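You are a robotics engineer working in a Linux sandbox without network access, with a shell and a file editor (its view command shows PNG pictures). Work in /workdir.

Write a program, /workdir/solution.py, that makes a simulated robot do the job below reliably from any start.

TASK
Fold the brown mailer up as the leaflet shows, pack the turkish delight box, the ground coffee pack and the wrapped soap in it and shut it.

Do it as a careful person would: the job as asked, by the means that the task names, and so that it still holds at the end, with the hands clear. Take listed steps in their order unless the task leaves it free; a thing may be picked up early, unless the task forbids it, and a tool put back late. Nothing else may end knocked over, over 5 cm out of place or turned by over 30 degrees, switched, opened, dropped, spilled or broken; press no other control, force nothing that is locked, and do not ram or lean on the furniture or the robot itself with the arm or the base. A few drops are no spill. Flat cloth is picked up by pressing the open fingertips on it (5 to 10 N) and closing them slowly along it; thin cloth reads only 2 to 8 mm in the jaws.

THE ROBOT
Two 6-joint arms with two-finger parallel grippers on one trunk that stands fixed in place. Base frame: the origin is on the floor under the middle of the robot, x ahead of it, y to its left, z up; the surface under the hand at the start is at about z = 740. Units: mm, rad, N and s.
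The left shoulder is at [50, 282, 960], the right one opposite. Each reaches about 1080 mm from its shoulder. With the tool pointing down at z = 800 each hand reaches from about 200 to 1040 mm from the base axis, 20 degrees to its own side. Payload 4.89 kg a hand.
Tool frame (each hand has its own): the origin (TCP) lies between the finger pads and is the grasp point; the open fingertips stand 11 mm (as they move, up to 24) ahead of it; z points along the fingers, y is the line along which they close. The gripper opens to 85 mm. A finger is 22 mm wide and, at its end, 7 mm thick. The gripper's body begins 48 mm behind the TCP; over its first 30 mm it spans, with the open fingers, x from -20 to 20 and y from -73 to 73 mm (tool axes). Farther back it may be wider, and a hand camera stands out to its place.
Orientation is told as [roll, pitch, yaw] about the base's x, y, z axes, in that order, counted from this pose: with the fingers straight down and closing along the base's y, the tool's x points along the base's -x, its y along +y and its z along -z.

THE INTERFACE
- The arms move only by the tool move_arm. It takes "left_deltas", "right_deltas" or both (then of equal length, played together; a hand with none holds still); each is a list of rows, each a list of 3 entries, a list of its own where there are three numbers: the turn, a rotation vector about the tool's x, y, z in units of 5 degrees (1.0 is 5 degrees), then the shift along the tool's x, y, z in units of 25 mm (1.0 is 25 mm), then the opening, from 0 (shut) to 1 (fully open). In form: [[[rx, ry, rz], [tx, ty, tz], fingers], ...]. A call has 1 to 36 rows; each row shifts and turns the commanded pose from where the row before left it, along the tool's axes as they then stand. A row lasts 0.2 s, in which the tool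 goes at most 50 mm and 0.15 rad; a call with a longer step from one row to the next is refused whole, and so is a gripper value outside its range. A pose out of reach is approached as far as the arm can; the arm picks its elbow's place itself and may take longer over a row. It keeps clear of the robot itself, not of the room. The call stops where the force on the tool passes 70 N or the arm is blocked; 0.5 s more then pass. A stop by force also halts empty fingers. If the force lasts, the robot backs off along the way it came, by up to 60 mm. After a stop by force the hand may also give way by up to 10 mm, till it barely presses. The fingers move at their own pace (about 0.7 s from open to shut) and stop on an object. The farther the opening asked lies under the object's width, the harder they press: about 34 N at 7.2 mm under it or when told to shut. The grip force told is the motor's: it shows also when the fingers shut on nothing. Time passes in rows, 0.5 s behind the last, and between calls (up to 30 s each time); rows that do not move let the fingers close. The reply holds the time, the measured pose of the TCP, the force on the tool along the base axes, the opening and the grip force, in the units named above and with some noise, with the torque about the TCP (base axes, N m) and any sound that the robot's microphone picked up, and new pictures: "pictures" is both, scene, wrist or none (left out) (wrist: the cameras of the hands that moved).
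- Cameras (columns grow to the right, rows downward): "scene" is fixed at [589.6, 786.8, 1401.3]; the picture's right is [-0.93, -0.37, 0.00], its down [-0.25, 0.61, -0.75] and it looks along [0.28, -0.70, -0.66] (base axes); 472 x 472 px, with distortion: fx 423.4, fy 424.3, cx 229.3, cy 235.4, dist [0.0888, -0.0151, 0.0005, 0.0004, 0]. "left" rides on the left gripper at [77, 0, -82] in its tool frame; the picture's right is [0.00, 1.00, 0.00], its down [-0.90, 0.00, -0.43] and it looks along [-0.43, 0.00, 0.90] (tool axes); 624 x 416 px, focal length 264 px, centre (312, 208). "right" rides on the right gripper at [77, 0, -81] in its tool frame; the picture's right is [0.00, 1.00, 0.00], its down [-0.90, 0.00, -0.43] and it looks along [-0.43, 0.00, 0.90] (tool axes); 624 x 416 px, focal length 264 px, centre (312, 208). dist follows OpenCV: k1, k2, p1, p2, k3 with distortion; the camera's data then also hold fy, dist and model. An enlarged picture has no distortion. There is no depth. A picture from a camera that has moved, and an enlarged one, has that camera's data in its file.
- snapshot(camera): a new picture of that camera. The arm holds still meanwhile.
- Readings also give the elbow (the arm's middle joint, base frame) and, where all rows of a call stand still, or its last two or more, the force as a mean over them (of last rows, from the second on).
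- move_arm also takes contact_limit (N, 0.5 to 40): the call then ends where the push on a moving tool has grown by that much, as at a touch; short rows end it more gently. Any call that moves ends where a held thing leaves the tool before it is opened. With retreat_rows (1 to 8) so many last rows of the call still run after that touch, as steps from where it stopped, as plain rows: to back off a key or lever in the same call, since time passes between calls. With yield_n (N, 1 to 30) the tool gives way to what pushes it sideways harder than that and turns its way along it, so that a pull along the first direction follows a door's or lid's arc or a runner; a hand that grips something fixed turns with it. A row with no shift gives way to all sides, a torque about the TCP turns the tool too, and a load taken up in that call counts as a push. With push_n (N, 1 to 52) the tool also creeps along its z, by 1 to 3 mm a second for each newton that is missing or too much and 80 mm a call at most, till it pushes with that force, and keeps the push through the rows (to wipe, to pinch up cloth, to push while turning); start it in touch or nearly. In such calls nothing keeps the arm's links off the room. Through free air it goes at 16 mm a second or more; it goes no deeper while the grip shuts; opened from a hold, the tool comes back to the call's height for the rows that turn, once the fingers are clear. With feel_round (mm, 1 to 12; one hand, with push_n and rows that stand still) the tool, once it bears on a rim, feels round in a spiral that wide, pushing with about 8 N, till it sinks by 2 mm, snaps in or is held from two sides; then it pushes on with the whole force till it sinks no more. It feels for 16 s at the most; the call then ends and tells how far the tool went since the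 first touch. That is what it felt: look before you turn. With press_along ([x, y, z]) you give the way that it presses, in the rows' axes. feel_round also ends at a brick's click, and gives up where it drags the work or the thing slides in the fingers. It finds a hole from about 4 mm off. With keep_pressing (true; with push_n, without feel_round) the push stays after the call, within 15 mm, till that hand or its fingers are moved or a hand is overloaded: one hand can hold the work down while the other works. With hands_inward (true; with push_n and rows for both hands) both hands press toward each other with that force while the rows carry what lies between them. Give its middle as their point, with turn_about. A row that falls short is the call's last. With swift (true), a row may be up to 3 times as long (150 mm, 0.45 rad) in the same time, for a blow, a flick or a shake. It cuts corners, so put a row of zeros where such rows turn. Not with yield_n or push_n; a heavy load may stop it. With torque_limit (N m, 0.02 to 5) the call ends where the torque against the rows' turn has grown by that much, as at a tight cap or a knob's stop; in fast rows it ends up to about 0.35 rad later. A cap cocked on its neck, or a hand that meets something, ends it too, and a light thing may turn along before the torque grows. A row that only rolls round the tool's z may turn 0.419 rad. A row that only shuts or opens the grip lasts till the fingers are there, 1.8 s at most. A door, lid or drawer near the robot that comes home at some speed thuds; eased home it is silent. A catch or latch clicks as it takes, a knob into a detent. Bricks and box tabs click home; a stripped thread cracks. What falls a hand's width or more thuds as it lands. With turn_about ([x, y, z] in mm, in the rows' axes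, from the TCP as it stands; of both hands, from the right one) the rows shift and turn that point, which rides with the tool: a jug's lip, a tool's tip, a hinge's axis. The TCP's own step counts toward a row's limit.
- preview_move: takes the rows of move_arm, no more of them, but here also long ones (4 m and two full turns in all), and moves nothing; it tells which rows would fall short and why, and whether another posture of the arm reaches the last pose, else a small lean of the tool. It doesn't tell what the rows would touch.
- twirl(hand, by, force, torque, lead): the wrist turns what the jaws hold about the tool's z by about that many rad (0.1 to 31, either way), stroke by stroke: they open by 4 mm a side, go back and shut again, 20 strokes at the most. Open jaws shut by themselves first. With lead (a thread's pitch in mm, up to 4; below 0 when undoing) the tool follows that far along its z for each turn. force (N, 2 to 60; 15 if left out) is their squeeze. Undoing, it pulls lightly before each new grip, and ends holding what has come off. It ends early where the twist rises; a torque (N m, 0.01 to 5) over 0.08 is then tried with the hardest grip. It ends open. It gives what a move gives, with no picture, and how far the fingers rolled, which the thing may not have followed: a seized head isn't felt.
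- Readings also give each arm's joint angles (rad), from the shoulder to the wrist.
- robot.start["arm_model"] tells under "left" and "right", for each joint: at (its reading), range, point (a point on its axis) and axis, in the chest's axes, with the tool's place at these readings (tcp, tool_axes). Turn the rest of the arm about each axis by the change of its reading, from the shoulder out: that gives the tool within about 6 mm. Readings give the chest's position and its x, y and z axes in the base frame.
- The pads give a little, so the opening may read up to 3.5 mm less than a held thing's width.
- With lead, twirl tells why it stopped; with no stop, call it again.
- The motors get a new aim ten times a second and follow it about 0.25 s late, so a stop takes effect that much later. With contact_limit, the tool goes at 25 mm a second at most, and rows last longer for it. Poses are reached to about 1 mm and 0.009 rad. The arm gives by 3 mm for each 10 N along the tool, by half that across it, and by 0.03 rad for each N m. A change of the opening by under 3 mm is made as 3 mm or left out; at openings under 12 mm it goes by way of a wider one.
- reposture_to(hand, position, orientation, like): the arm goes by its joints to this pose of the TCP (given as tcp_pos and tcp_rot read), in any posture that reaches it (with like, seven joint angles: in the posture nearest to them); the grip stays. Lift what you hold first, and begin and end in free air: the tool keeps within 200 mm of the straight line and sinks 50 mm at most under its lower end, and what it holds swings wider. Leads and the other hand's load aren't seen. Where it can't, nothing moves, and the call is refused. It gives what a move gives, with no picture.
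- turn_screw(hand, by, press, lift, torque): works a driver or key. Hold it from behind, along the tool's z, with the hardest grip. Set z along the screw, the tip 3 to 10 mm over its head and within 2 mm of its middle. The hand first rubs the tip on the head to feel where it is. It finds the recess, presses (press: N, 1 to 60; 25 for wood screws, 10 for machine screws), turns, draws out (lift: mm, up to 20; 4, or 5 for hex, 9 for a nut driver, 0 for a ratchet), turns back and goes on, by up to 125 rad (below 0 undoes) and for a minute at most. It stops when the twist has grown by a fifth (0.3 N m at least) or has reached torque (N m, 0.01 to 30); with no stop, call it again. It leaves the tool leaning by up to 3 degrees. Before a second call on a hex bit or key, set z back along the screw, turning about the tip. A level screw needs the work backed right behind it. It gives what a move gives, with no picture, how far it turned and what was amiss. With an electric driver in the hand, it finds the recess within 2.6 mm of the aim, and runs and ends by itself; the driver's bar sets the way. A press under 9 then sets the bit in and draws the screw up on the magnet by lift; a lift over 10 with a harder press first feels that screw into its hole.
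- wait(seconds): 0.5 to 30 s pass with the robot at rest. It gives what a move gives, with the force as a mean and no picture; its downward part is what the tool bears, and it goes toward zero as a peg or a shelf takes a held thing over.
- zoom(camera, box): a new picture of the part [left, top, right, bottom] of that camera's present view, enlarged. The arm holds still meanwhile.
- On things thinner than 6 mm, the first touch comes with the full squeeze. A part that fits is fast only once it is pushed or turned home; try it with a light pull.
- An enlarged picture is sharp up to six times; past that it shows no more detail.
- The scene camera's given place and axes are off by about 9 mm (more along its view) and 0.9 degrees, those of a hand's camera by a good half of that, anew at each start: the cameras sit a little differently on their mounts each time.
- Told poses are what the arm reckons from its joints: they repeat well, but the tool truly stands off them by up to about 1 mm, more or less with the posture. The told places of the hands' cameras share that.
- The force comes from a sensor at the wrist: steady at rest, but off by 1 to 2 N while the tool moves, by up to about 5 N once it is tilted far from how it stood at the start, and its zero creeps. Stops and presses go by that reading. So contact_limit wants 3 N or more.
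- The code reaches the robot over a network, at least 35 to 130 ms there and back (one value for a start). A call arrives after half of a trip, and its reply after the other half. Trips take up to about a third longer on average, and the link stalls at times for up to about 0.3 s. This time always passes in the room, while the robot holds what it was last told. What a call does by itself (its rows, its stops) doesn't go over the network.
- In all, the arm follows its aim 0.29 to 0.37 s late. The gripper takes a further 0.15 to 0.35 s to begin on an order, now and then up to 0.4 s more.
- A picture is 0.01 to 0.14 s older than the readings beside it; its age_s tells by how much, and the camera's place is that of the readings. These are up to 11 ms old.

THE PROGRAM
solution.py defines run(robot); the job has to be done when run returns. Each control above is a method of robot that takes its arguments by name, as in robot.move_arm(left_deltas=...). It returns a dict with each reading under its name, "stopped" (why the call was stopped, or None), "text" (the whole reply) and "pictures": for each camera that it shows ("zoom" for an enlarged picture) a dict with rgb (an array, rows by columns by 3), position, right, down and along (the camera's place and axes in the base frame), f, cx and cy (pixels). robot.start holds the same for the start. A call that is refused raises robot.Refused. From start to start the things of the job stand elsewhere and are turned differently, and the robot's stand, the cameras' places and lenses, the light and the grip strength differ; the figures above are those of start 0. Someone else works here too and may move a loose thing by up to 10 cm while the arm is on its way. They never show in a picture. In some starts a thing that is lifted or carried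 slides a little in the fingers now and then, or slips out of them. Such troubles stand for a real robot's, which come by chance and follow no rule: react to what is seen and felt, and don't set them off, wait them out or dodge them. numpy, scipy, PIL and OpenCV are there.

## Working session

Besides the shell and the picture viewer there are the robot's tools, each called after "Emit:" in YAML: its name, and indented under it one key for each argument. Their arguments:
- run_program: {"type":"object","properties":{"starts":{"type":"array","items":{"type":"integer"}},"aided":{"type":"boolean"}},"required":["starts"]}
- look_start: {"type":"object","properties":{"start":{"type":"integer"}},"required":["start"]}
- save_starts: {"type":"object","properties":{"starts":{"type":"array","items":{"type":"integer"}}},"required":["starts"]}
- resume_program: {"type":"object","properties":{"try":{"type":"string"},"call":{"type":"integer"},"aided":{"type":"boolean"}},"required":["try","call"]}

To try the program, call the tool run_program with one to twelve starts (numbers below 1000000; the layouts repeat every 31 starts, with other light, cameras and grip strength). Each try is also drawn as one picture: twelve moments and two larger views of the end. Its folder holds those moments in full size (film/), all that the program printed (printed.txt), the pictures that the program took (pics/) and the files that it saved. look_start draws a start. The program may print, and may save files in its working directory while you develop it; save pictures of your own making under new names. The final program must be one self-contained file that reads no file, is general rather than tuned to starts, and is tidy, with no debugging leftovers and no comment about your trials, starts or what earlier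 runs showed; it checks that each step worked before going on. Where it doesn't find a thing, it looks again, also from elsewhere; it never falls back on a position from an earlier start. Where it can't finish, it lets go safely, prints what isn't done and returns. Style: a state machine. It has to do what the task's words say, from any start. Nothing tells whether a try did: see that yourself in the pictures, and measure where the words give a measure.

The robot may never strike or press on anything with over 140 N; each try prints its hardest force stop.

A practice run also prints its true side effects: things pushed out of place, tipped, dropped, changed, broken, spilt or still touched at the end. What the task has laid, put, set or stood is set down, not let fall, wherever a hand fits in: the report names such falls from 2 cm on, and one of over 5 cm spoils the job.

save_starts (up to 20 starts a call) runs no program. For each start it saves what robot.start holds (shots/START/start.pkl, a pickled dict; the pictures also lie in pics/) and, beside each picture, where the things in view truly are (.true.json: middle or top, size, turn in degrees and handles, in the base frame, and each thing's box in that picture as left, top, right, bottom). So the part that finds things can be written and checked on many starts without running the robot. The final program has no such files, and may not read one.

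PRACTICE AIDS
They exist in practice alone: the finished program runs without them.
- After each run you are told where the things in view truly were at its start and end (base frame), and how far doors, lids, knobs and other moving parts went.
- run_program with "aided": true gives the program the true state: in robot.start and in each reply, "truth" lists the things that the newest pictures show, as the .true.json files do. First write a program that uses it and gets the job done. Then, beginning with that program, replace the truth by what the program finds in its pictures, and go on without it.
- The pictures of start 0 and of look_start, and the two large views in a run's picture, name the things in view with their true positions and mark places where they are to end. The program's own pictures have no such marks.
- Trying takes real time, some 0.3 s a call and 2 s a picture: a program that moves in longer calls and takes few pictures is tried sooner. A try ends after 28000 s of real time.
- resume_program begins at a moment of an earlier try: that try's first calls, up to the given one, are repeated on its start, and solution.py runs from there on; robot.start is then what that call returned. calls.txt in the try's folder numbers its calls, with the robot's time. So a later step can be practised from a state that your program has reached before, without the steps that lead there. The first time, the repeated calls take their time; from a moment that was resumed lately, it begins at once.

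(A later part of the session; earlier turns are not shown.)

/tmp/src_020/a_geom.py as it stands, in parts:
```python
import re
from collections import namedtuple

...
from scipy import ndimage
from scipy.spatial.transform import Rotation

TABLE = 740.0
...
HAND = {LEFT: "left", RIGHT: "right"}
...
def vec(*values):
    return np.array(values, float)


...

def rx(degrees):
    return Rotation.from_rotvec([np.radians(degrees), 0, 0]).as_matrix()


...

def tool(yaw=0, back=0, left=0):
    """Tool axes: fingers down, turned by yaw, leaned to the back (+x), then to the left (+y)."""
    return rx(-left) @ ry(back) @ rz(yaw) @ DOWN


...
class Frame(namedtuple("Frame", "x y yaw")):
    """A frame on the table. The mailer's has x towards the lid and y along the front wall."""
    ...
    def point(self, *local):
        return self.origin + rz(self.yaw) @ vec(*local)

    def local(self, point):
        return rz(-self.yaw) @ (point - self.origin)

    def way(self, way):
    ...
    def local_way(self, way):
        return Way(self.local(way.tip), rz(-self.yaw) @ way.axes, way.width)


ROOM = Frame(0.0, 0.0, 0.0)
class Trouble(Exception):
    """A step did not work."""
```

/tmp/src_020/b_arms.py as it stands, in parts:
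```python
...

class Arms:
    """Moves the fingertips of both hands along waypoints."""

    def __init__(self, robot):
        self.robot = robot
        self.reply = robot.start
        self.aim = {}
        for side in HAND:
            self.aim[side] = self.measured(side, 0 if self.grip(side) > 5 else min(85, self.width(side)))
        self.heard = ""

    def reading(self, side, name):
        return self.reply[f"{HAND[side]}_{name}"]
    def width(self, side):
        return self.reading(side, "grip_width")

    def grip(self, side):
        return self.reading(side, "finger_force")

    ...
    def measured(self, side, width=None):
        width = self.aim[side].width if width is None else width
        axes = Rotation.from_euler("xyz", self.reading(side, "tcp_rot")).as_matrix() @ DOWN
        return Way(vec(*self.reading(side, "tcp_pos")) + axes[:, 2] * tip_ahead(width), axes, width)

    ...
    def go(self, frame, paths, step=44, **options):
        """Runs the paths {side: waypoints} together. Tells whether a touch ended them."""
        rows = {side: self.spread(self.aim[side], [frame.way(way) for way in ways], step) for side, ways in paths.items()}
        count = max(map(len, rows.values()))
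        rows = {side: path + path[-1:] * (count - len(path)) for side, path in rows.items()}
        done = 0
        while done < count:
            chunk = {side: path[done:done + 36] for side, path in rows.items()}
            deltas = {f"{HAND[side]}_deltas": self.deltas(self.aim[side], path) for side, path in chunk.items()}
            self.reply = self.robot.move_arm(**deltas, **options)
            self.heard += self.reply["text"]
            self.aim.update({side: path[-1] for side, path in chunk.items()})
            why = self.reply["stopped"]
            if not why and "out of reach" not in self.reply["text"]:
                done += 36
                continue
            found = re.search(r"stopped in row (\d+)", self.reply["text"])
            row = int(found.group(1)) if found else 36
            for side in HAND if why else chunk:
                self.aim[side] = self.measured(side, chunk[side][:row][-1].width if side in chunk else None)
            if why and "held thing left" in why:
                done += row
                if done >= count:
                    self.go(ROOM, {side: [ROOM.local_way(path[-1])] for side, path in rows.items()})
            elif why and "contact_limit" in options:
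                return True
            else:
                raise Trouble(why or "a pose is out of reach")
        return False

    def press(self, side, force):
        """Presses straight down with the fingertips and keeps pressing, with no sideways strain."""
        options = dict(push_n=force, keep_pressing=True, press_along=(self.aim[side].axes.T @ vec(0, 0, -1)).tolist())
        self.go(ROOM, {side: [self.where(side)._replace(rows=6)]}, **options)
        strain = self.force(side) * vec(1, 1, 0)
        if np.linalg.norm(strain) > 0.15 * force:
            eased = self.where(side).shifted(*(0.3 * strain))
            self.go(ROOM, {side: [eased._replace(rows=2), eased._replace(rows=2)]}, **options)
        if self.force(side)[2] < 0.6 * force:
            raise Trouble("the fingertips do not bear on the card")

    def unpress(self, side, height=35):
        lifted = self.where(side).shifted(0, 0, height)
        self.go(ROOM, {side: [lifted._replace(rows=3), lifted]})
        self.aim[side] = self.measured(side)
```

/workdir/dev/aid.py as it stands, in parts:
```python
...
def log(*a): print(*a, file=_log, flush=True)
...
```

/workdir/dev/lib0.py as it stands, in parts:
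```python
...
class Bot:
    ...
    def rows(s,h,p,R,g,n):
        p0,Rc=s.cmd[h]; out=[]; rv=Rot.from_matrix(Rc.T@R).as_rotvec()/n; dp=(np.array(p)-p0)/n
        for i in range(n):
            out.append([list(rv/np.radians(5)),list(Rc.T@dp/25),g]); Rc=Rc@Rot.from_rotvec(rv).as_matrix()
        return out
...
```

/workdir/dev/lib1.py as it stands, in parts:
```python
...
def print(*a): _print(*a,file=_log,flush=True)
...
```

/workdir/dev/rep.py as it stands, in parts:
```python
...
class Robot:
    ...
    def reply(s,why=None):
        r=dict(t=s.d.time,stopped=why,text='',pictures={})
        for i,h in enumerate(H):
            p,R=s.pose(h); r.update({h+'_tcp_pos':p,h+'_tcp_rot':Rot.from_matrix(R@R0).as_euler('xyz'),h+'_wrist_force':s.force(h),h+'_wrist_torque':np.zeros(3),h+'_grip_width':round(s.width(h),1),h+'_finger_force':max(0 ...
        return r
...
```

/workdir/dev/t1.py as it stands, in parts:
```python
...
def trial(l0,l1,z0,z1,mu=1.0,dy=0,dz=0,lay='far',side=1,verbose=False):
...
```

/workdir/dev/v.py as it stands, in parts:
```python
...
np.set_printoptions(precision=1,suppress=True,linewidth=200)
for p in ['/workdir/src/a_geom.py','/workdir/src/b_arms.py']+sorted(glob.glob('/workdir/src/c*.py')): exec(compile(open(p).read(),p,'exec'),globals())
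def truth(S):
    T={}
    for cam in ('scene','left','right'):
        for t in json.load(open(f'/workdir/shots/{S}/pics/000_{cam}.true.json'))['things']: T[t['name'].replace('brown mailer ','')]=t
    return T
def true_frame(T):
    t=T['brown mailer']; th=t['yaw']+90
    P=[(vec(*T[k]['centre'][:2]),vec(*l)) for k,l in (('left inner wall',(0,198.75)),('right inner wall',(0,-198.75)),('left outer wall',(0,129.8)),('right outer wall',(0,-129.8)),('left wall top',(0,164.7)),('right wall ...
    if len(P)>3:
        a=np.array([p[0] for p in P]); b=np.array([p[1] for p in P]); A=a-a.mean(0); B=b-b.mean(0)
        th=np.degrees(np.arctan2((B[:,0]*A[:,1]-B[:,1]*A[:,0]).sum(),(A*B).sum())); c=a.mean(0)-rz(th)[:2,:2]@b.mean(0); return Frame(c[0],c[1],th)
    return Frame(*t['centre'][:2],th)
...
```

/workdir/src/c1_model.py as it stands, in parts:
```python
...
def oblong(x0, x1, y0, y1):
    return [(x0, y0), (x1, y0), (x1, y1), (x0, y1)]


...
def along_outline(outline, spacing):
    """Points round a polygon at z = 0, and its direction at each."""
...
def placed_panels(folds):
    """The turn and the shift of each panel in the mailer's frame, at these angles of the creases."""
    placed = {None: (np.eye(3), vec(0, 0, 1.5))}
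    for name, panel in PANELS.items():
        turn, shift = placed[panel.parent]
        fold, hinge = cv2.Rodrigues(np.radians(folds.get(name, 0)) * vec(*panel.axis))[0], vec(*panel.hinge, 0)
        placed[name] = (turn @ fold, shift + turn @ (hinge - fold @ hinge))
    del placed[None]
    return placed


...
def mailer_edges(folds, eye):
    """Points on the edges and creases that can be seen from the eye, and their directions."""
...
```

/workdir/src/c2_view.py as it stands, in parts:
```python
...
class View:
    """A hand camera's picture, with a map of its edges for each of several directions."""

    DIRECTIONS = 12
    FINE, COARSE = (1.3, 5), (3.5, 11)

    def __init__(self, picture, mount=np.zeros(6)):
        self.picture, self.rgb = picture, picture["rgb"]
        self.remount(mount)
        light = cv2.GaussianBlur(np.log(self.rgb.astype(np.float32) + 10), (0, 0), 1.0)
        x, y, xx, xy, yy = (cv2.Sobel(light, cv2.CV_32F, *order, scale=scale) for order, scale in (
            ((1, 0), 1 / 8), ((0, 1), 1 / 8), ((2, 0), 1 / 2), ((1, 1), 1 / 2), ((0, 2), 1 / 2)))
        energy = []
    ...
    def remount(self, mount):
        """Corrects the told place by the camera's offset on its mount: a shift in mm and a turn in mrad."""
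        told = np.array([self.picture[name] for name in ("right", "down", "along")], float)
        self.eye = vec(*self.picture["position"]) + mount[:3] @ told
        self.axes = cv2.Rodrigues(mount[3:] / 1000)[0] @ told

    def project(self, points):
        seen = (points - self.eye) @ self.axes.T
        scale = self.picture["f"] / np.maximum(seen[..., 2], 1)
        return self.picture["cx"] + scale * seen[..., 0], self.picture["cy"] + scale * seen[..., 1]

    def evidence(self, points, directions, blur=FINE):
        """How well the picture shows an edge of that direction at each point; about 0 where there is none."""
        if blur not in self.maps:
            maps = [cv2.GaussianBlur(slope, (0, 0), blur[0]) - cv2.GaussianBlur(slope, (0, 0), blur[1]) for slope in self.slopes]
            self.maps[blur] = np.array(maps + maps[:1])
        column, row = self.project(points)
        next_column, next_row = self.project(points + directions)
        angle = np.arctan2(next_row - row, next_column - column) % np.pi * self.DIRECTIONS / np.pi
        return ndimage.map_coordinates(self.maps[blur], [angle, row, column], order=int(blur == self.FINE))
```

View /workdir/m.png

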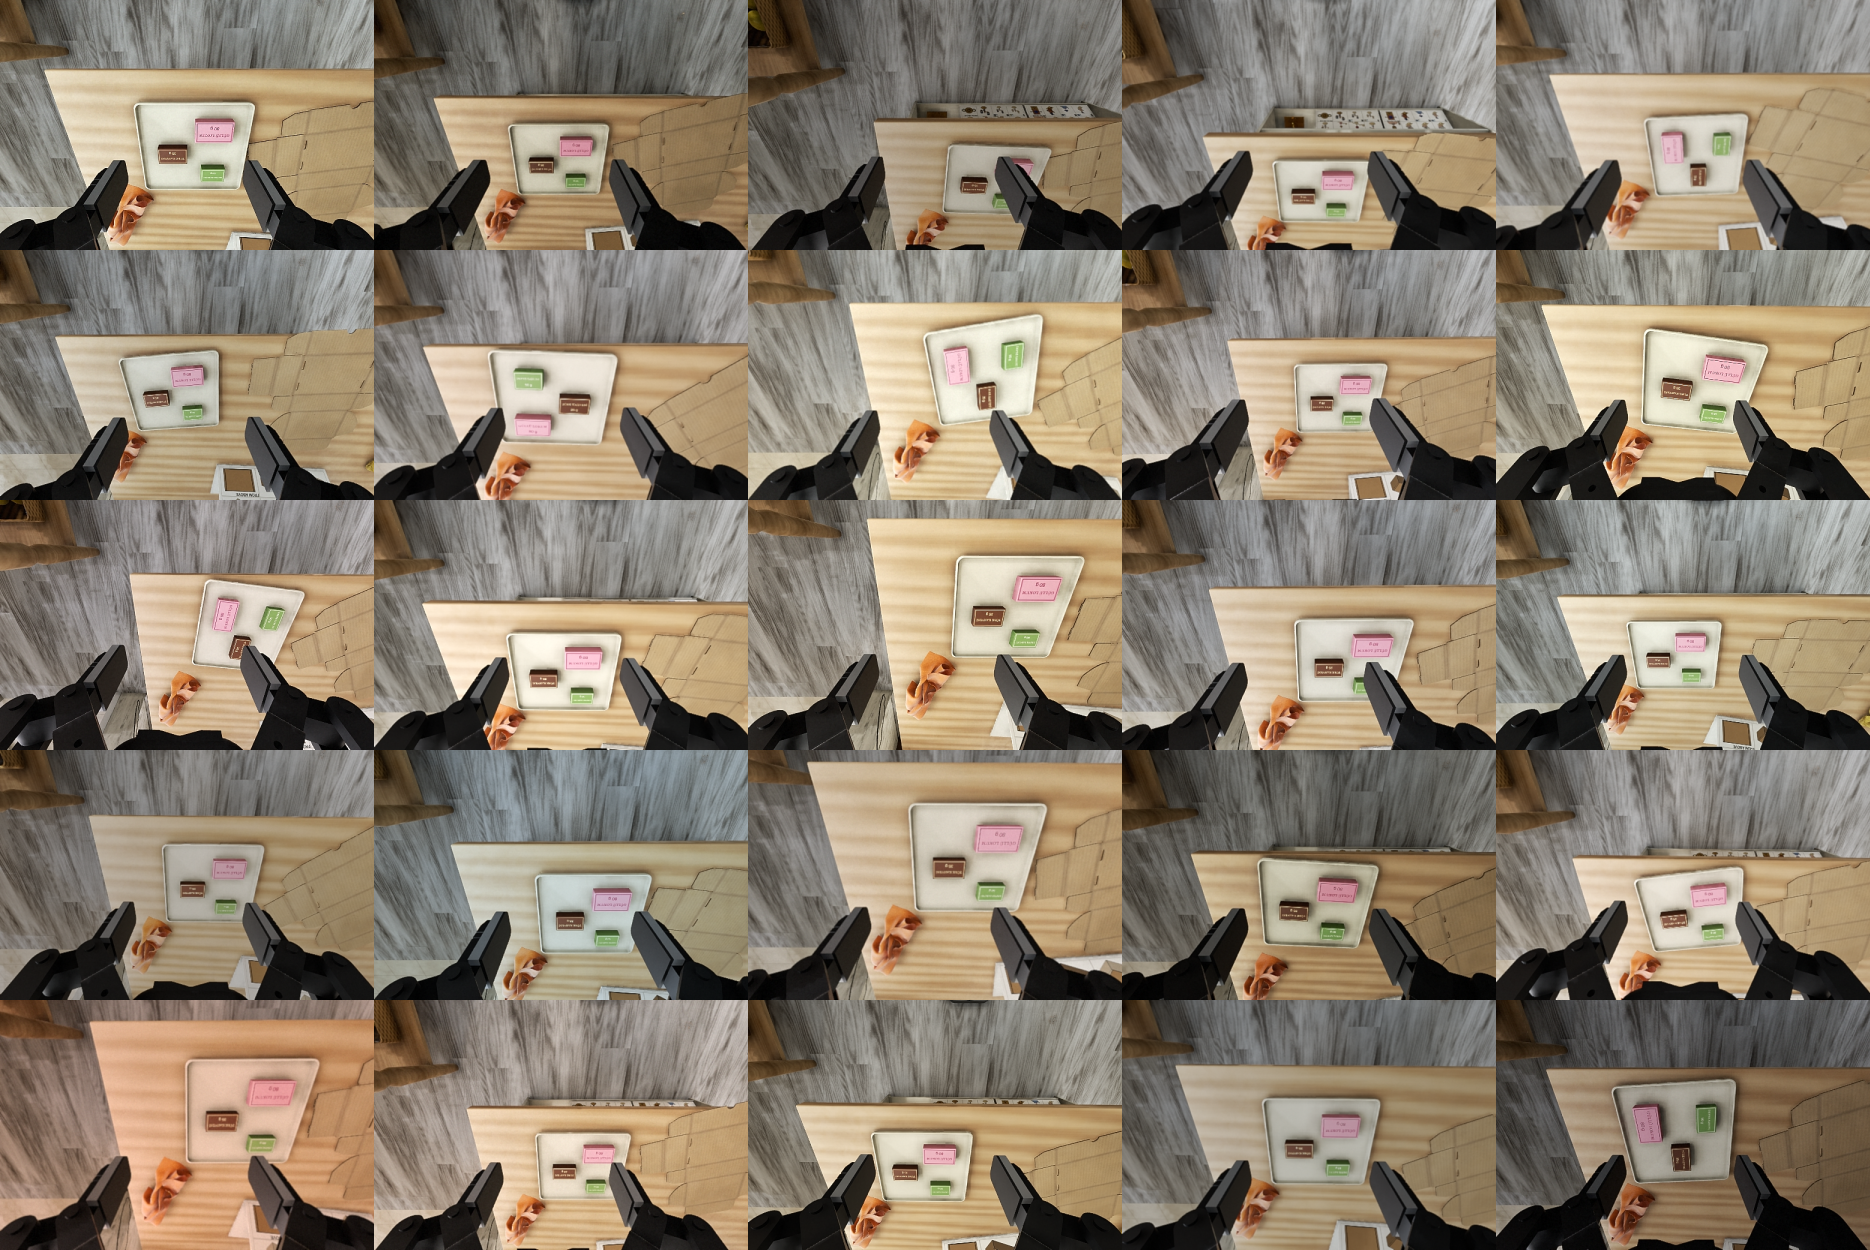

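```bash
cd /workdir; python3 - <<'E'
s=open('src/a_geom.py').read()
s=s.replace("from collections import namedtuple","from collections import Counter, namedtuple\nfrom enum import Enum, auto")
s=s.replace("from scipy.spatial.transform","from scipy.optimize import minimize\nfrom scipy.spatial.transform")
a=s.index("def rx(degrees)"); b=s.index("def tool(")
s=s[:a]+'''def about(axis, degrees):
    return cv2.Rodrigues(np.radians(degrees) * vec(*axis))[0]


def rx(degrees):
    return about((1, 0, 0), degrees)


def ry(degrees):
    return about((0, 1, 0), degrees)


def rz(degrees):
    return about((0, 0, 1), degrees)


'''+s[b:]
s=s.replace('''    def local(self, point):
        return rz(-self.yaw) @ (point - self.origin)
''','''    def points(self, local):
        return self.origin + local @ rz(self.yaw).T

    def local(self, point):
        return (point - self.origin) @ rz(self.yaw)

    def child(self, x, y, yaw=0):
        return Frame(*self.point(x, y, 0)[:2], self.yaw + yaw)

    def near(self, other, distance, turn):
        return np.linalg.norm(self.origin - other.origin) < distance and abs(self.yaw - other.yaw) < turn
''')
open('src/a_geom.py','w').write(s)
s=open('src/c1_model.py').read()
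s=s.replace("cv2.Rodrigues(np.radians(folds.get(name, 0)) * vec(*panel.axis))[0]","about(panel.axis, folds.get(name, 0))")
s+='''

# ---------------------------------------------------------------- the goods

Good = namedtuple("Good", "name depth span height colour")
DELIGHT = Good("turkish delight box", 85, 52, 22, (0.28, 0.17))
COFFEE = Good("ground coffee pack", 45, 70, 20, (0.33, -0.18))
SOAP = Good("wrapped soap", 42, 60, 20, (-0.2, -0.35))
GOODS = (DELIGHT, COFFEE, SOAP)
CARD_COLOUR = vec(0.11, -0.2)
TRAY_HALF, TRAY_RIM, TRAY_FLOOR = 127, 13, 4


def good_edges(good, floor, eye):
    """Points on the edges of a good that can be seen from the eye, and their directions."""
    rim, directions = along_outline(oblong(-good.depth / 2, good.depth / 2, -good.span / 2, good.span / 2), 3)
    facing = ((eye - rim) * np.cross(directions, (0, 0, 1))).sum(1) > 0
    return np.vstack([rim + vec(0, 0, floor + good.height), rim[facing] + vec(0, 0, floor)]), np.vstack([directions, directions[facing]])
'''
open('src/c1_model.py','w').write(s)
s=open('src/c2_view.py').read()
s=s.replace('''    def evidence(''','''    def ground(self, column, row, height):
        """The point at this height over the table that a pixel shows."""
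        ray = vec(column - self.picture["cx"], row - self.picture["cy"], self.picture["f"]) @ self.axes
        return self.eye + ray * (TABLE + height - self.eye[2]) / min(ray[2], -1e-3)

    def sample(self, image, points):
        column, row = self.project(points)
        return ndimage.map_coordinates(image, [row, column], order=1, cval=np.nan)

    def colours(self):
        """The logarithms of red and of blue over green."""
        light = np.log(cv2.GaussianBlur(self.rgb.astype(np.float32), (0, 0), 1.5) + 3)
        return light[..., ::2] - light[..., 1:2]

    def evidence(''')
open('src/c2_view.py','w').write(s)
E
cat > src/c3_find.py <<'E'

# ---------------------------------------------------------------- finding things

Sighting = namedtuple("Sighting", "frame folds score")


def climb(score, start, scale):
    """The values near the start at which the score is highest."""
    start, scale = vec(*start), vec(*scale)
    options = dict(xtol=0.03, ftol=1e-4)
    return start + scale * minimize(lambda step: -score(start + scale * step), np.zeros(len(start)), method="Powell", options=options).x


def shown(view, edges, frame, blur=View.FINE):
    points, directions = edges
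    return view.evidence(frame.points(points), directions @ rz(frame.yaw).T, blur)


def best_frame(view, edges_from, guess, reach, turn, step):
    """Searches round the guess for the frame in which the edges fit the picture best, and tells how well."""
    edges = edges_from(guess.local(view.eye))
    points, directions = (part[::len(part) // 300 + 1] for part in edges)
    shifts = np.arange(-(reach // step), reach // step + 1) * step
    yaw_step = np.degrees(step / np.percentile(np.linalg.norm(points[:, :2], axis=1), 75))
    yaws = guess.yaw + np.arange(-(turn // yaw_step), turn // yaw_step + 1) * yaw_step
    origins = guess.origin + np.array([[(x, y, 0) for y in shifts] for x in shifts])
    scores = np.array([view.evidence(origins[:, :, None] + points @ rz(yaw).T, directions @ rz(yaw).T, View.COARSE).sum(2) for yaw in yaws])
    peaks = np.argwhere(scores == ndimage.maximum_filter(scores, 3))
    found = []
    for yaw, x, y in sorted(peaks, key=lambda peak: -scores[tuple(peak)])[:5]:
        frame = Frame(*origins[x, y, :2], yaws[yaw])
        edges = edges_from(frame.local(view.eye))
        for blur in (View.MEDIUM, View.FINE):
            frame = Frame(*climb(lambda values: shown(view, edges, Frame(*values), blur).sum(), frame, (1, 1, yaw_step / step)))
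        found.append((shown(view, edges, frame).mean(), frame))
    return max(found)


def find_mailer(view, guess, folds, reach, turn):
    score, frame = best_frame(view, lambda eye: mailer_edges(folds, eye), guess, reach, turn, 6)
    return Sighting(frame, folds, score)


def calibrate(views, settled, frame):
    """Finds how a camera sits on its mount from its views of the flat blank, helped by views of a known camera."""
    edges = {view: mailer_edges({}, frame.local(view.eye)) for view in views + settled}
    spread = vec(5, 5, 5, 8, 8, 8)

    def score(values, blur):
        for view in views:
            view.remount(values[3:])
        return sum(shown(view, edges[view], Frame(*values[:3]), blur).sum() for view in edges) - np.sum((values[3:] / spread) ** 2) / 4
    values = vec(*frame, *np.zeros(6))
    for blur in (View.COARSE, View.MEDIUM, View.FINE):
        values = climb(lambda trial: score(trial, blur), values, (1, 1, 0.3, 1, 1, 1, 3, 3, 3))
    score(values, View.FINE)
    frame = Frame(*values[:3])
    return values[3:], frame, min(shown(view, edges[view], frame).mean() for view in edges)


def white_balance(view, blank):
    """The colour that a white thing has in this camera, told from the colour of the blank's base."""
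    spots = blank.points(np.array([(x, y, 3) for x in range(-45, 46, 10) for y in range(-80, 81, 10)]))
    return vec(*(np.nanmedian(view.sample(colour, spots)) for colour in np.moveaxis(view.colours(), 2, 0))) - CARD_COLOUR


def find_table(views, blank):
    """A frame on the table's front edge, where the grey floor gives way to wood."""
    along = np.array([(0, y, 0) for y in np.arange(-450, 451, 6.0) + blank.y])
    warmths = [(view, np.subtract(*np.moveaxis(view.colours(), 2, 0))) for view in views]

    def contrast(values, gap):
        line = Frame(values[0], 0, values[1])
        return sum(np.nansum(np.clip(view.sample(warmth, line.points(along + vec(gap, 0, 0)))
                                     - view.sample(warmth, line.points(along - vec(gap, 0, 0))), -0.15, 0.15)) for view, warmth in warmths)
    rough = max(((x, yaw) for x in np.arange(blank.x - 330, blank.x, 5) for yaw in np.arange(-9, 10, 1.5)), key=lambda values: contrast(values, 7))
    x, yaw = climb(lambda values: contrast(values, 1.5), climb(lambda values: contrast(values, 4), rough, (1, 0.2)), (1, 0.2))
    return Frame(x, 0, yaw) if contrast((x, yaw), 7) > 6 else None


def find_good(view, white, good, floor_at):
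    """The good's frame, whose y lies along its span: a patch of its colour with the edges of its shape."""
    offset = view.colours() - white - good.colour
    like = (np.linalg.norm(offset, axis=2) < 0.55 * np.linalg.norm(good.colour - CARD_COLOUR) + 0.03).astype(np.float32)
    count, _, stats, middles = cv2.connectedComponentsWithStats((cv2.blur(like, (7, 7)) > 0.5).astype(np.uint8))
    face = np.array([(x * good.depth, y * good.span, good.height) for x in np.linspace(-0.4, 0.4, 7) for y in np.linspace(-0.4, 0.4, 7)])
    found = []
    for patch in range(1, count):
        middle = view.ground(*middles[patch], good.height)
        floor = floor_at(middle)
        area = stats[patch, cv2.CC_STAT_AREA] * (np.linalg.norm(middle - view.eye) / view.picture["f"]) ** 2
        if floor is not None and 0.2 < area / (good.depth * good.span) < 4:
            score, frame = best_frame(view, lambda eye: good_edges(good, floor, eye), Frame(*middle[:2], 20), 18, 90, 3)
            filled = np.nan_to_num(view.sample(like, frame.points(face + vec(0, 0, floor)))).mean()
            if filled > 0.4:
                found.append((score, frame))
    return max(found, default=(0, None))


def find_tray(view, goods):
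    rim, directions = along_outline(oblong(-TRAY_HALF, TRAY_HALF, -TRAY_HALF, TRAY_HALF), 4)
    return best_frame(view, lambda eye: (rim + vec(0, 0, TRAY_RIM), directions), Frame(*np.mean(goods, 0)[:2], 0), 90, 45, 6)
E
sed -i 's/FINE, COARSE = (1.3, 5), (3.5, 11)/FINE, MEDIUM, COARSE = (1.3, 5), (2.2, 7), (3.5, 11)/; s/order=int(blur == self.FINE))/order=int(points.ndim == 2))/' src/c2_view.py
cat > /tmp/t.py <<'E'
import sys; sys.path.insert(0,'/workdir/dev')
from v import *
for S in range(int(sys.argv[1]),31,2):
    st=start(S); T=truth(S); v=View(st['pictures']['left']); f=true_frame(T); t=time.time()
    s=find_mailer(v,Frame(750,240,0),{},160,60); t1=time.time()-t
    tb=find_table([v],s.frame); w=white_balance(v,s.frame); r=View(st['pictures']['right']); w=white_balance(r,s.frame) ; o=[];G=[]; t=time.time()
    for g in GOODS:
        sc,fr=find_good(r,w,g,lambda p:4 if 560<p[0]<1100 and -450<p[1]<100 else None)
        if fr and g.name in T: G.append(fr); o.append(f"{sc:.2f} {np.round(vec(fr.x,fr.y,0)-T[g.name]['centre'])[:2]} {(fr.yaw-T[g.name]['yaw']-(0 if g is DELIGHT else 90)+90)%180-90:.0f}")
        else: o.append(f'{sc:.2f} -' + str(g.name in T))
    if G and 'cream goods tray' in T: sc,fr=find_tray(r,G); o.append(f"{sc:.2f} {np.round(vec(fr.x,fr.y,0)-T['cream goods tray']['centre'])[:2]} {(fr.yaw-T['cream goods tray']['yaw']+45)%90-45:.0f}")
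    print(S,f'{s.score:.2f}',np.round(vec(*s.frame)-f),f'{t1:.1f}s',vec(*tb)[::2] if tb else None,np.round(w*100),*o,f'{time.time()-t:.1f}s',sep=' | ')
E
(OMP_NUM_THREADS=1 python3 /tmp/t.py 0 > /tmp/o0 2>&1 & OMP_NUM_THREADS=1 python3 /tmp/t.py 1 > /tmp/o1 2>&1; wait); cat /tmp/o0 /tmp/o1 | sort -n
```

```text
  return vec(*(np.nanmedian(view.sample(colour, spots)) for colour in np.moveaxis(view.colours(), 2, 0))) - CARD_COLOUR
  return vec(*(np.nanmedian(view.sample(colour, spots)) for colour in np.moveaxis(view.colours(), 2, 0))) - CARD_COLOUR
/workdir/src/c3_find.py:64: RuntimeWarning: All-NaN slice encountered
/workdir/src/c3_find.py:64: RuntimeWarning: All-NaN slice encountered
0 | 0.14 | [-0. -3. -0.] | 4.6s | [575.7   0.2] | [  3. -11.] | 0.22 [ 3. -2.] 1 | 0.28 [ 4. -3.] 0 | 0.23 [ 4. -3.] 1 | 0.19 [ 4. -0.] 0 | 1.5s
1 | 0.16 | [-3.  2.  0.] | 4.7s | [570.9   0. ] | [  8. -15.] | 0.23 [ -3. -12.] 0 | 0.25 [ -1. -13.] -1 | 0.21 [ -2. -13.] 1 | 0.18 [ -2. -10.] 0 | 1.9s
2 | 0.18 | [-4.  1.  0.] | 4.8s | [660.9  -0.1] | [  5. -12.] | 0.10 [-26.   8.] -54 | 0.28 [-2.  2.] 0 | 0.20 [ 10. -10.] -62 | 0.13 [2. 1.] -0 | 1.5s
3 | 0.18 | [ 6. -4. -0.] | 4.6s | [667.4  -0.7] | [  4. -10.] | 0.23 [-8.  3.] -0 | 0.26 [-9.  3.] -0 | 0.22 [-10.   1.] 1 | 0.21 [-6.  4.] 1 | 1.8s
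4 | 0.19 | [4. 6. 0.] | 4.2s | [576.7   0.3] | [ 1. -6.] | 0.21 [ 1. -2.] -1 | 0.26 [ 4. -2.] 0 | 0.25 [ 2. -1.] -0 | 0.22 [-2. -2.] -0 | 1.7s
5 | 0.17 | [ 1.  1. -0.] | 5.0s | [574.9  -0.3] | [ 2. -8.] | 0.22 [ 6. -1.] -1 | 0.25 [ 8. -2.] -0 | 0.20 [7. 1.] -2 | 0.21 [7. 1.] -0 | 1.7s
6 | 0.17 | [ 3. -3. -0.] | 4.5s | [582.    0.1] | [ 5. -8.] | 0.18 [3. 1.] 0 | 0.25 [3. 1.] 1 | 0.20 [ 3. -0.] -1 | 0.19 [5. 4.] 0 | 1.9s
7 | 0.18 | [-3. -4. -0.] | 4.2s | [569.7   0.1] | [ 1. -9.] | 0.22 [ 4. -0.] 1 | 0.25 [ 4. -2.] 0 | 0.20 [ 4. -2.] 1 | 0.17 [ 4. -2.] 0 | 1.5s
8 | 0.18 | [-3. -1. -0.] | 4.2s | [576.8   0. ] | [ 5. -8.] | 0.22 [-11.  -2.] 0 | 0.27 [-8. -2.] 0 | 0.21 [-11.  -2.] 1 | 0.16 [-11.   1.] 0 | 1.4s
9 | 0.21 | [-1.  0.  0.] | 4.2s | [619.4   0. ] | [  3. -14.] | 0.15 [-4. -7.] 1 | 0.23 [-6. -2.] 0 | 0.18 [-9. -7.] 1 | 0.13 [-17.  -3.] 1 | 1.7s
10 | 0.18 | [-3. -4. -0.] | 4.4s | [617.4  -0. ] | [ 6. -8.] | 0.18 [-13.  -3.] 1 | 0.18 [-13.  -5.] 1 | 0.23 [-11.  -6.] 1 | 0.17 [-13.  -5.] 0 | 1.6s
11 | 0.18 | [0. 5. 0.] | 4.3s | [583.1   0.3] | [  4. -10.] | 0.24 [2. 3.] -0 | 0.26 [1. 2.] -0 | 0.22 [2. 1.] 1 | 0.19 [4. 4.] -0 | 1.7s
12 | 0.19 | [ 6. -7. -1.] | 4.2s | [580.8  -0.6] | [nan nan] | 0.00 -True | 0.00 -True | 0.00 -True | 0.0s
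13 | 0.18 | [-3.  3.  1.] | 4.8s | [576.6   0.5] | [ 3. -7.] | 0.21 [5. 0.] 0 | 0.29 [ 8. -1.] 1 | 0.15 [ 20. -18.] -71 | 0.18 [7. 4.] 0 | 1.7s
14 | 0.18 | [-3. -5.  0.] | 4.2s | [578.7  -0. ] | [ 1. -9.] | 0.21 [-8.  1.] -0 | 0.27 [-9.  2.] -0 | 0.20 [-12.   1.] 1 | 0.20 [-18.   2.] -0 | 1.8s
15 | 0.19 | [-3. -3.  0.] | 4.2s | [570.3   0.5] | [ 2. -8.] | 0.18 [-0. -1.] -1 | 0.24 [-2.  1.] -1 | 0.20 [-4. -3.] 0 | 0.18 [-60.   1.] -1 | 1.5s
16 | 0.17 | [-4.  3. -0.] | 4.3s | [572.2  -0.4] | [-5. -3.] | 0.27 [3. 9.] 0 | 0.28 [5. 6.] 0 | 0.22 [4. 9.] 0 | 0.18 [ 3. 13.] -0 | 1.5s
17 | 0.19 | [-1. -3.  0.] | 4.5s | [579.8   0.2] | [  6. -11.] | 0.16 [-4. -3.] 0 | 0.19 [-4. -5.] 0 | 0.18 [-5. -5.] 0 | 0.18 [-4. -1.] -0 | 1.6s
18 | 0.13 | [-1. -1.  0.] | 4.3s | [578.6   0.6] | [  3. -10.] | 0.16 [-12.   2.] -0 | 0.24 [-13.   3.] -0 | 0.20 [-15.   1.] 0 | 0.7s
19 | 0.14 | [ 5. -2. -0.] | 4.4s | [583.9  -0.1] | [  9. -16.] | 0.22 [-0. -1.] -0 | 0.24 [ 2. -4.] -0 | 0.19 [ 2. -2.] 0 | 0.19 [3. 2.] -1 | 1.6s
20 | 0.19 | [-4.  2.  0.] | 4.2s | [615.9   0.2] | [ 4. -9.] | 0.19 [-3. -4.] -1 | 0.25 [-5. -3.] -1 | 0.19 [-7. -7.] -2 | 0.15 [-7. -4.] -1 | 1.5s
21 | 0.19 | [ 3. -0.  0.] | 4.0s | [579.5   0.4] | [ 1. -4.] | 0.22 [3. 1.] 0 | 0.26 [ 5. -1.] 0 | 0.20 [3. 0.] 2 | 0.6s
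22 | 0.19 | [-5. -2.  0.] | 3.9s | [571.8   0.5] | [ 21. -17.] | 0.17 [-4.  3.] 1 | 0.22 [-3.  3.] 0 | 0.17 [-2.  4.] 1 | 0.19 [-4.  7.] 0 | 1.4s
23 | 0.18 | [-4.  1.  0.] | 4.1s | [615.7  -0.2] | [  8. -13.] | 0.21 [  7. -10.] -0 | 0.29 [ 6. -9.] -0 | 0.00 -True | 0.17 [-81.  -8.] -0 | 1.3s
24 | 0.14 | [-4. -2.  0.] | 4.0s | [578.8  -0.4] | [  6. -15.] | 0.23 [-5. -3.] -0 | 0.26 [-6. -4.] -2 | 0.21 [-5. -5.] -0 | 0.18 [-14.  -2.] -1 | 1.6s
25 | 0.20 | [ -7. -10.   1.] | 4.3s | [622.9   0.2] | [nan nan] | 0.00 -True | 0.00 -True | 0.00 -True | 0.0s
26 | 0.19 | [6. 0. 0.] | 3.8s | [573.  -0.] | [ 3. -9.] | 0.21 [1. 0.] -0 | 0.23 [ 2. -2.] -0 | 0.21 [ 1. -2.] 0 | 0.19 [1. 3.] -1 | 1.5s
27 | 0.17 | [-2. -0.  0.] | 4.0s | [578.3   0.2] | [ 10. -11.] | 0.14 [-2.  0.] -0 | 0.23 [-4. -1.] -1 | 0.22 [-0. -3.] 0 | 0.16 [-2.  5.] 0 | 1.5s
28 | 0.17 | [ 5. -2.  0.] | 3.9s | [577.1   0.3] | [  7. -12.] | 0.19 [-3.  2.] 0 | 0.25 [-0.  1.] 0 | 0.22 [-2.  2.] 2 | 0.17 [-2.  3.] -2 | 1.4s
29 | 0.18 | [-2.  0. -0.] | 4.1s | [572.1  -0.1] | [ 1. -5.] | 0.21 [-2.  5.] -0 | 0.27 [-1.  3.] 0 | 0.19 [1. 5.] -1 | 0.21 [-0.  9.] 0 | 1.4s
30 | 0.18 | [-4.  6.  1.] | 3.9s | [569.7   0.5] | [  5. -11.] | 0.18 [-1.  5.] 1 | 0.24 [0. 6.] 1 | 0.20 [-2.  5.] 1 | 0.19 [-2.  8.] 0 | 1.4s
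```

```bash
cd /workdir; python3 - <<'E'
s=open('src/c3_find.py').read()
a=s.index("def find_mailer("); b=s.index("def calibrate(")
s=s[:a]+'''def find_mailer(view, guess, folds, unsure, reach, turn):
    """The mailer's frame, and the angles of the creases that are unsure: {name: (least, most)}."""
    def fit(frame, angles, blur):
        return shown(view, mailer_edges({**folds, **angles}, frame.local(view.eye)), frame, blur)
    frame = best_frame(view, lambda eye: mailer_edges(folds, eye), guess, reach, turn, 6)[1]
    angles = {name: folds.get(name, 0) for name in unsure}
    for name, (least, most) in unsure.items():
        angles[name] = max(np.arange(least, most + 1, 2.0), key=lambda angle: fit(frame, {**angles, name: angle}, View.MEDIUM).sum())
    values = climb(lambda trial: fit(Frame(*trial[:3]), dict(zip(unsure, trial[3:])), View.FINE).sum(),
                   (*frame, *angles.values()), (1, 1, 0.4, *np.ones(len(unsure))))
    frame, angles = Frame(*values[:3]), dict(zip(unsure, values[3:]))
    return Sighting(frame, {**folds, **angles}, fit(frame, angles, View.FINE).mean())


'''+s[b:]
a=s.index("def find_tray(")
s=s[:a]+'''def find_tray(view, white, table):
    """The tray's frame: a bright, colourless square on the table."""
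    cells = np.array([[(x, y, 10) for y in np.arange(-600, 400, 4.0)] for x in np.arange(4, 440, 4.0)])
    tint = view.sample(np.linalg.norm(view.colours() - white, axis=2), table.points(cells))
    light = view.sample(view.rgb.mean(2), table.points(cells))
    pale = ndimage.binary_opening((tint < 0.075) & (light > 0.7 * np.nanpercentile(light, 90)), iterations=2)
    patches, count = ndimage.label(pale)
    for patch in range(1, count + 1):
        middle, size, yaw = cv2.minAreaRect(cells[patches == patch][:, :2].astype(np.float32))
        if np.abs(vec(*size) - 2 * TRAY_HALF).max() < 30:
            return table.child(*middle, (yaw + 45) % 90 - 45)
    return None
'''
open('src/c3_find.py','w').write(s)

s=open('src/b_arms.py').read()
s=s.replace('''        self.heard = ""

''','''        self.held = {}
        self.heard = ""

''')
s=s.replace('''            self.aim.update({side: path[-1] for side, path in chunk.items()})
            why = self.reply["stopped"]
            if not why and "out of reach" not in self.reply["text"]:
                done += 36
                continue
            found = re.search(r"stopped in row (\\d+)", self.reply["text"])
            row = int(found.group(1)) if found else 36
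            for side in HAND if why else chunk:
                self.aim[side] = self.measured(side, chunk[side][:row][-1].width if side in chunk else None)
            if why and "held thing left" in why:
                done += row
                if done >= count:
                    self.go(ROOM, {side: [ROOM.local_way(path[-1])] for side, path in rows.items()})
            elif why and "contact_limit" in options:
                return True
            else:
                raise Trouble(why or "a pose is out of reach")
        return False
''','''            self.aim.update({side: path[-1] for side, path in chunk.items()})
            why, short = self.reply["stopped"], "out of reach" in self.reply["text"]
            found = re.search(r"stopped in row (\\d+)", why or "")
            row = int(found.group(1)) if found else 36
            if why or short:
                for side in HAND if why else chunk:
                    self.aim[side] = self.measured(side, chunk[side][:row][-1].width if side in chunk else None)
            self.check_holds()
            done += row
            if why and "held thing left" in why:
                if done >= count:
                    self.go(ROOM, {side: [ROOM.local_way(path[-1])] for side, path in rows.items()})
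            elif why and "contact_limit" in options:
                return True
            elif why or short:
                raise Trouble(why or "a pose is out of reach")
        return False

    def take(self, side, name, least, most):
        """Notes that a hand holds a thing, if the jaws stand at its width."""
        if not (least <= self.width(side) <= most and self.grip(side) > 3):
            raise Trouble(f"the {HAND[side]} hand missed the {name}")
        self.held[side] = Hold(name, least)

    def holds(self, side, name):
        return side in self.held and self.held[side].name == name

    def check_holds(self):
        for side, hold in list(self.held.items()):
            if self.width(side) < hold.least or self.grip(side) < 3:
                del self.held[side]
                raise Trouble(f"the {hold.name} slipped out of the {HAND[side]} hand")
''')
s=s.replace("class Arms:","Hold = namedtuple(\"Hold\", \"name least\")\n\n\nclass Arms:")
open('src/b_arms.py','w').write(s)
E
grep -n "finger_force" runs/019_start2/printed.txt | head -2; grep -h "TEXT" runs/01[5-9]*/log.txt runs/020*/log.txt | cut -c1-250 | sort | uniq -c | sort -rn | head -20; grep -h "locate" runs/017_start*/log.txt | cut -c1-150
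```

```text
      3       TEXT stopped in row 4 (left hand): the held thing left the tool; the commanded pose is now the measured one
      3       TEXT heard: click, click
      2       TEXT stopped in row 6 (right hand): the held thing left the tool; the commanded pose is now the measured one
      1       TEXT stops so far: 1, the hardest at 72 N | stopped in row 6 (right hand): the force on the tool passed its limit at 72 N (the readings are from after the stop); the commanded pose is now the measured one
      1       TEXT stops so far: 1, the hardest at 70 N | stopped in row 16 (right hand): the force on the tool passed its limit at 70 N (the readings are from after the stop); the commanded pose is now the measured one
      1       TEXT stopped in row 6 (left hand): the held thing left the tool; the commanded pose is now the measured one
      1       TEXT stopped in row 4 (right hand): the held thing left the tool; the commanded pose is now the measured one
  locate (773,206,8.8) t0 
  locate (773,206,8.8) t0 
  locate (651,228,7.3) t0 
  locate (636,235,6.7) t0 
  locate (636,235,6.7) t0 
  locate (637,238,-0.0) t0 
  locate (639,239,0.3) t0 
  locate (639,239,0.3) t0 BW=94 LBE=-37
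  locate (643,239,1.2) t0 FW=93 LBE=-37 LFE=-38 RFE=-38
  locate (643,239,1.2) t0 BW=93 FW=90 LBE=-37 LFE=-38 RFE=-38
  locate (643,239,1.5) t0 LBE=83 LFE=85 RFE=-38
  locate (643,240,1.0) t0 BW=83 FW=90 LBE=83 LFE=85 RFE=-38
  locate (642,240,1.5) t0 BW=81 FW=90 LBE=83 LFE=85 RFE=87
  locate (641,241,1.0) t0 BW=85 FW=90 LFE=85 RBE=90 RFE=90 RIW=104 ROW=90 RWT=75
  locate (641,240,1.0) t0 BW=85 FW=90 LFE=85 RBE=90 RFE=90 RIW=104 ROW=90 RWT=76
  locate (784,305,14.7) t0 
  locate (784,305,14.7) t0 
  locate (736,312,14.2) t0 
  locate (736,312,14.2) t0 
  locate (738,315,-0.3) t0 
  locate (740,316,-0.3) t0 
  locate (740,316,-0.3) t0 BW=94 LBE=-36
  locate (745,316,1.2) t0 FW=92 LBE=-36 LFE=-36 RFE=-36
  locate (744,315,0.9) t0 BW=92 FW=90 LBE=-36 LFE=-36 RFE=-36
  locate (744,316,1.2) t0 LBE=84 LFE=87 RFE=-36
  locate (744,316,1.0) t0 BW=82 FW=90 LBE=84 LFE=87 RFE=-36
  locate (743,315,0.9) t0 BW=81 FW=90 LBE=84 LFE=87 RFE=87
  locate (743,315,1.0) t0 BW=84 FW=90 LFE=86 RBE=90 RFE=90 RIW=107 ROW=90 RWT=72
  locate (743,315,1.0) t0 BW=84 FW=90 LFE=86 RBE=90 RFE=90 RIW=106 ROW=90 RWT=73
```

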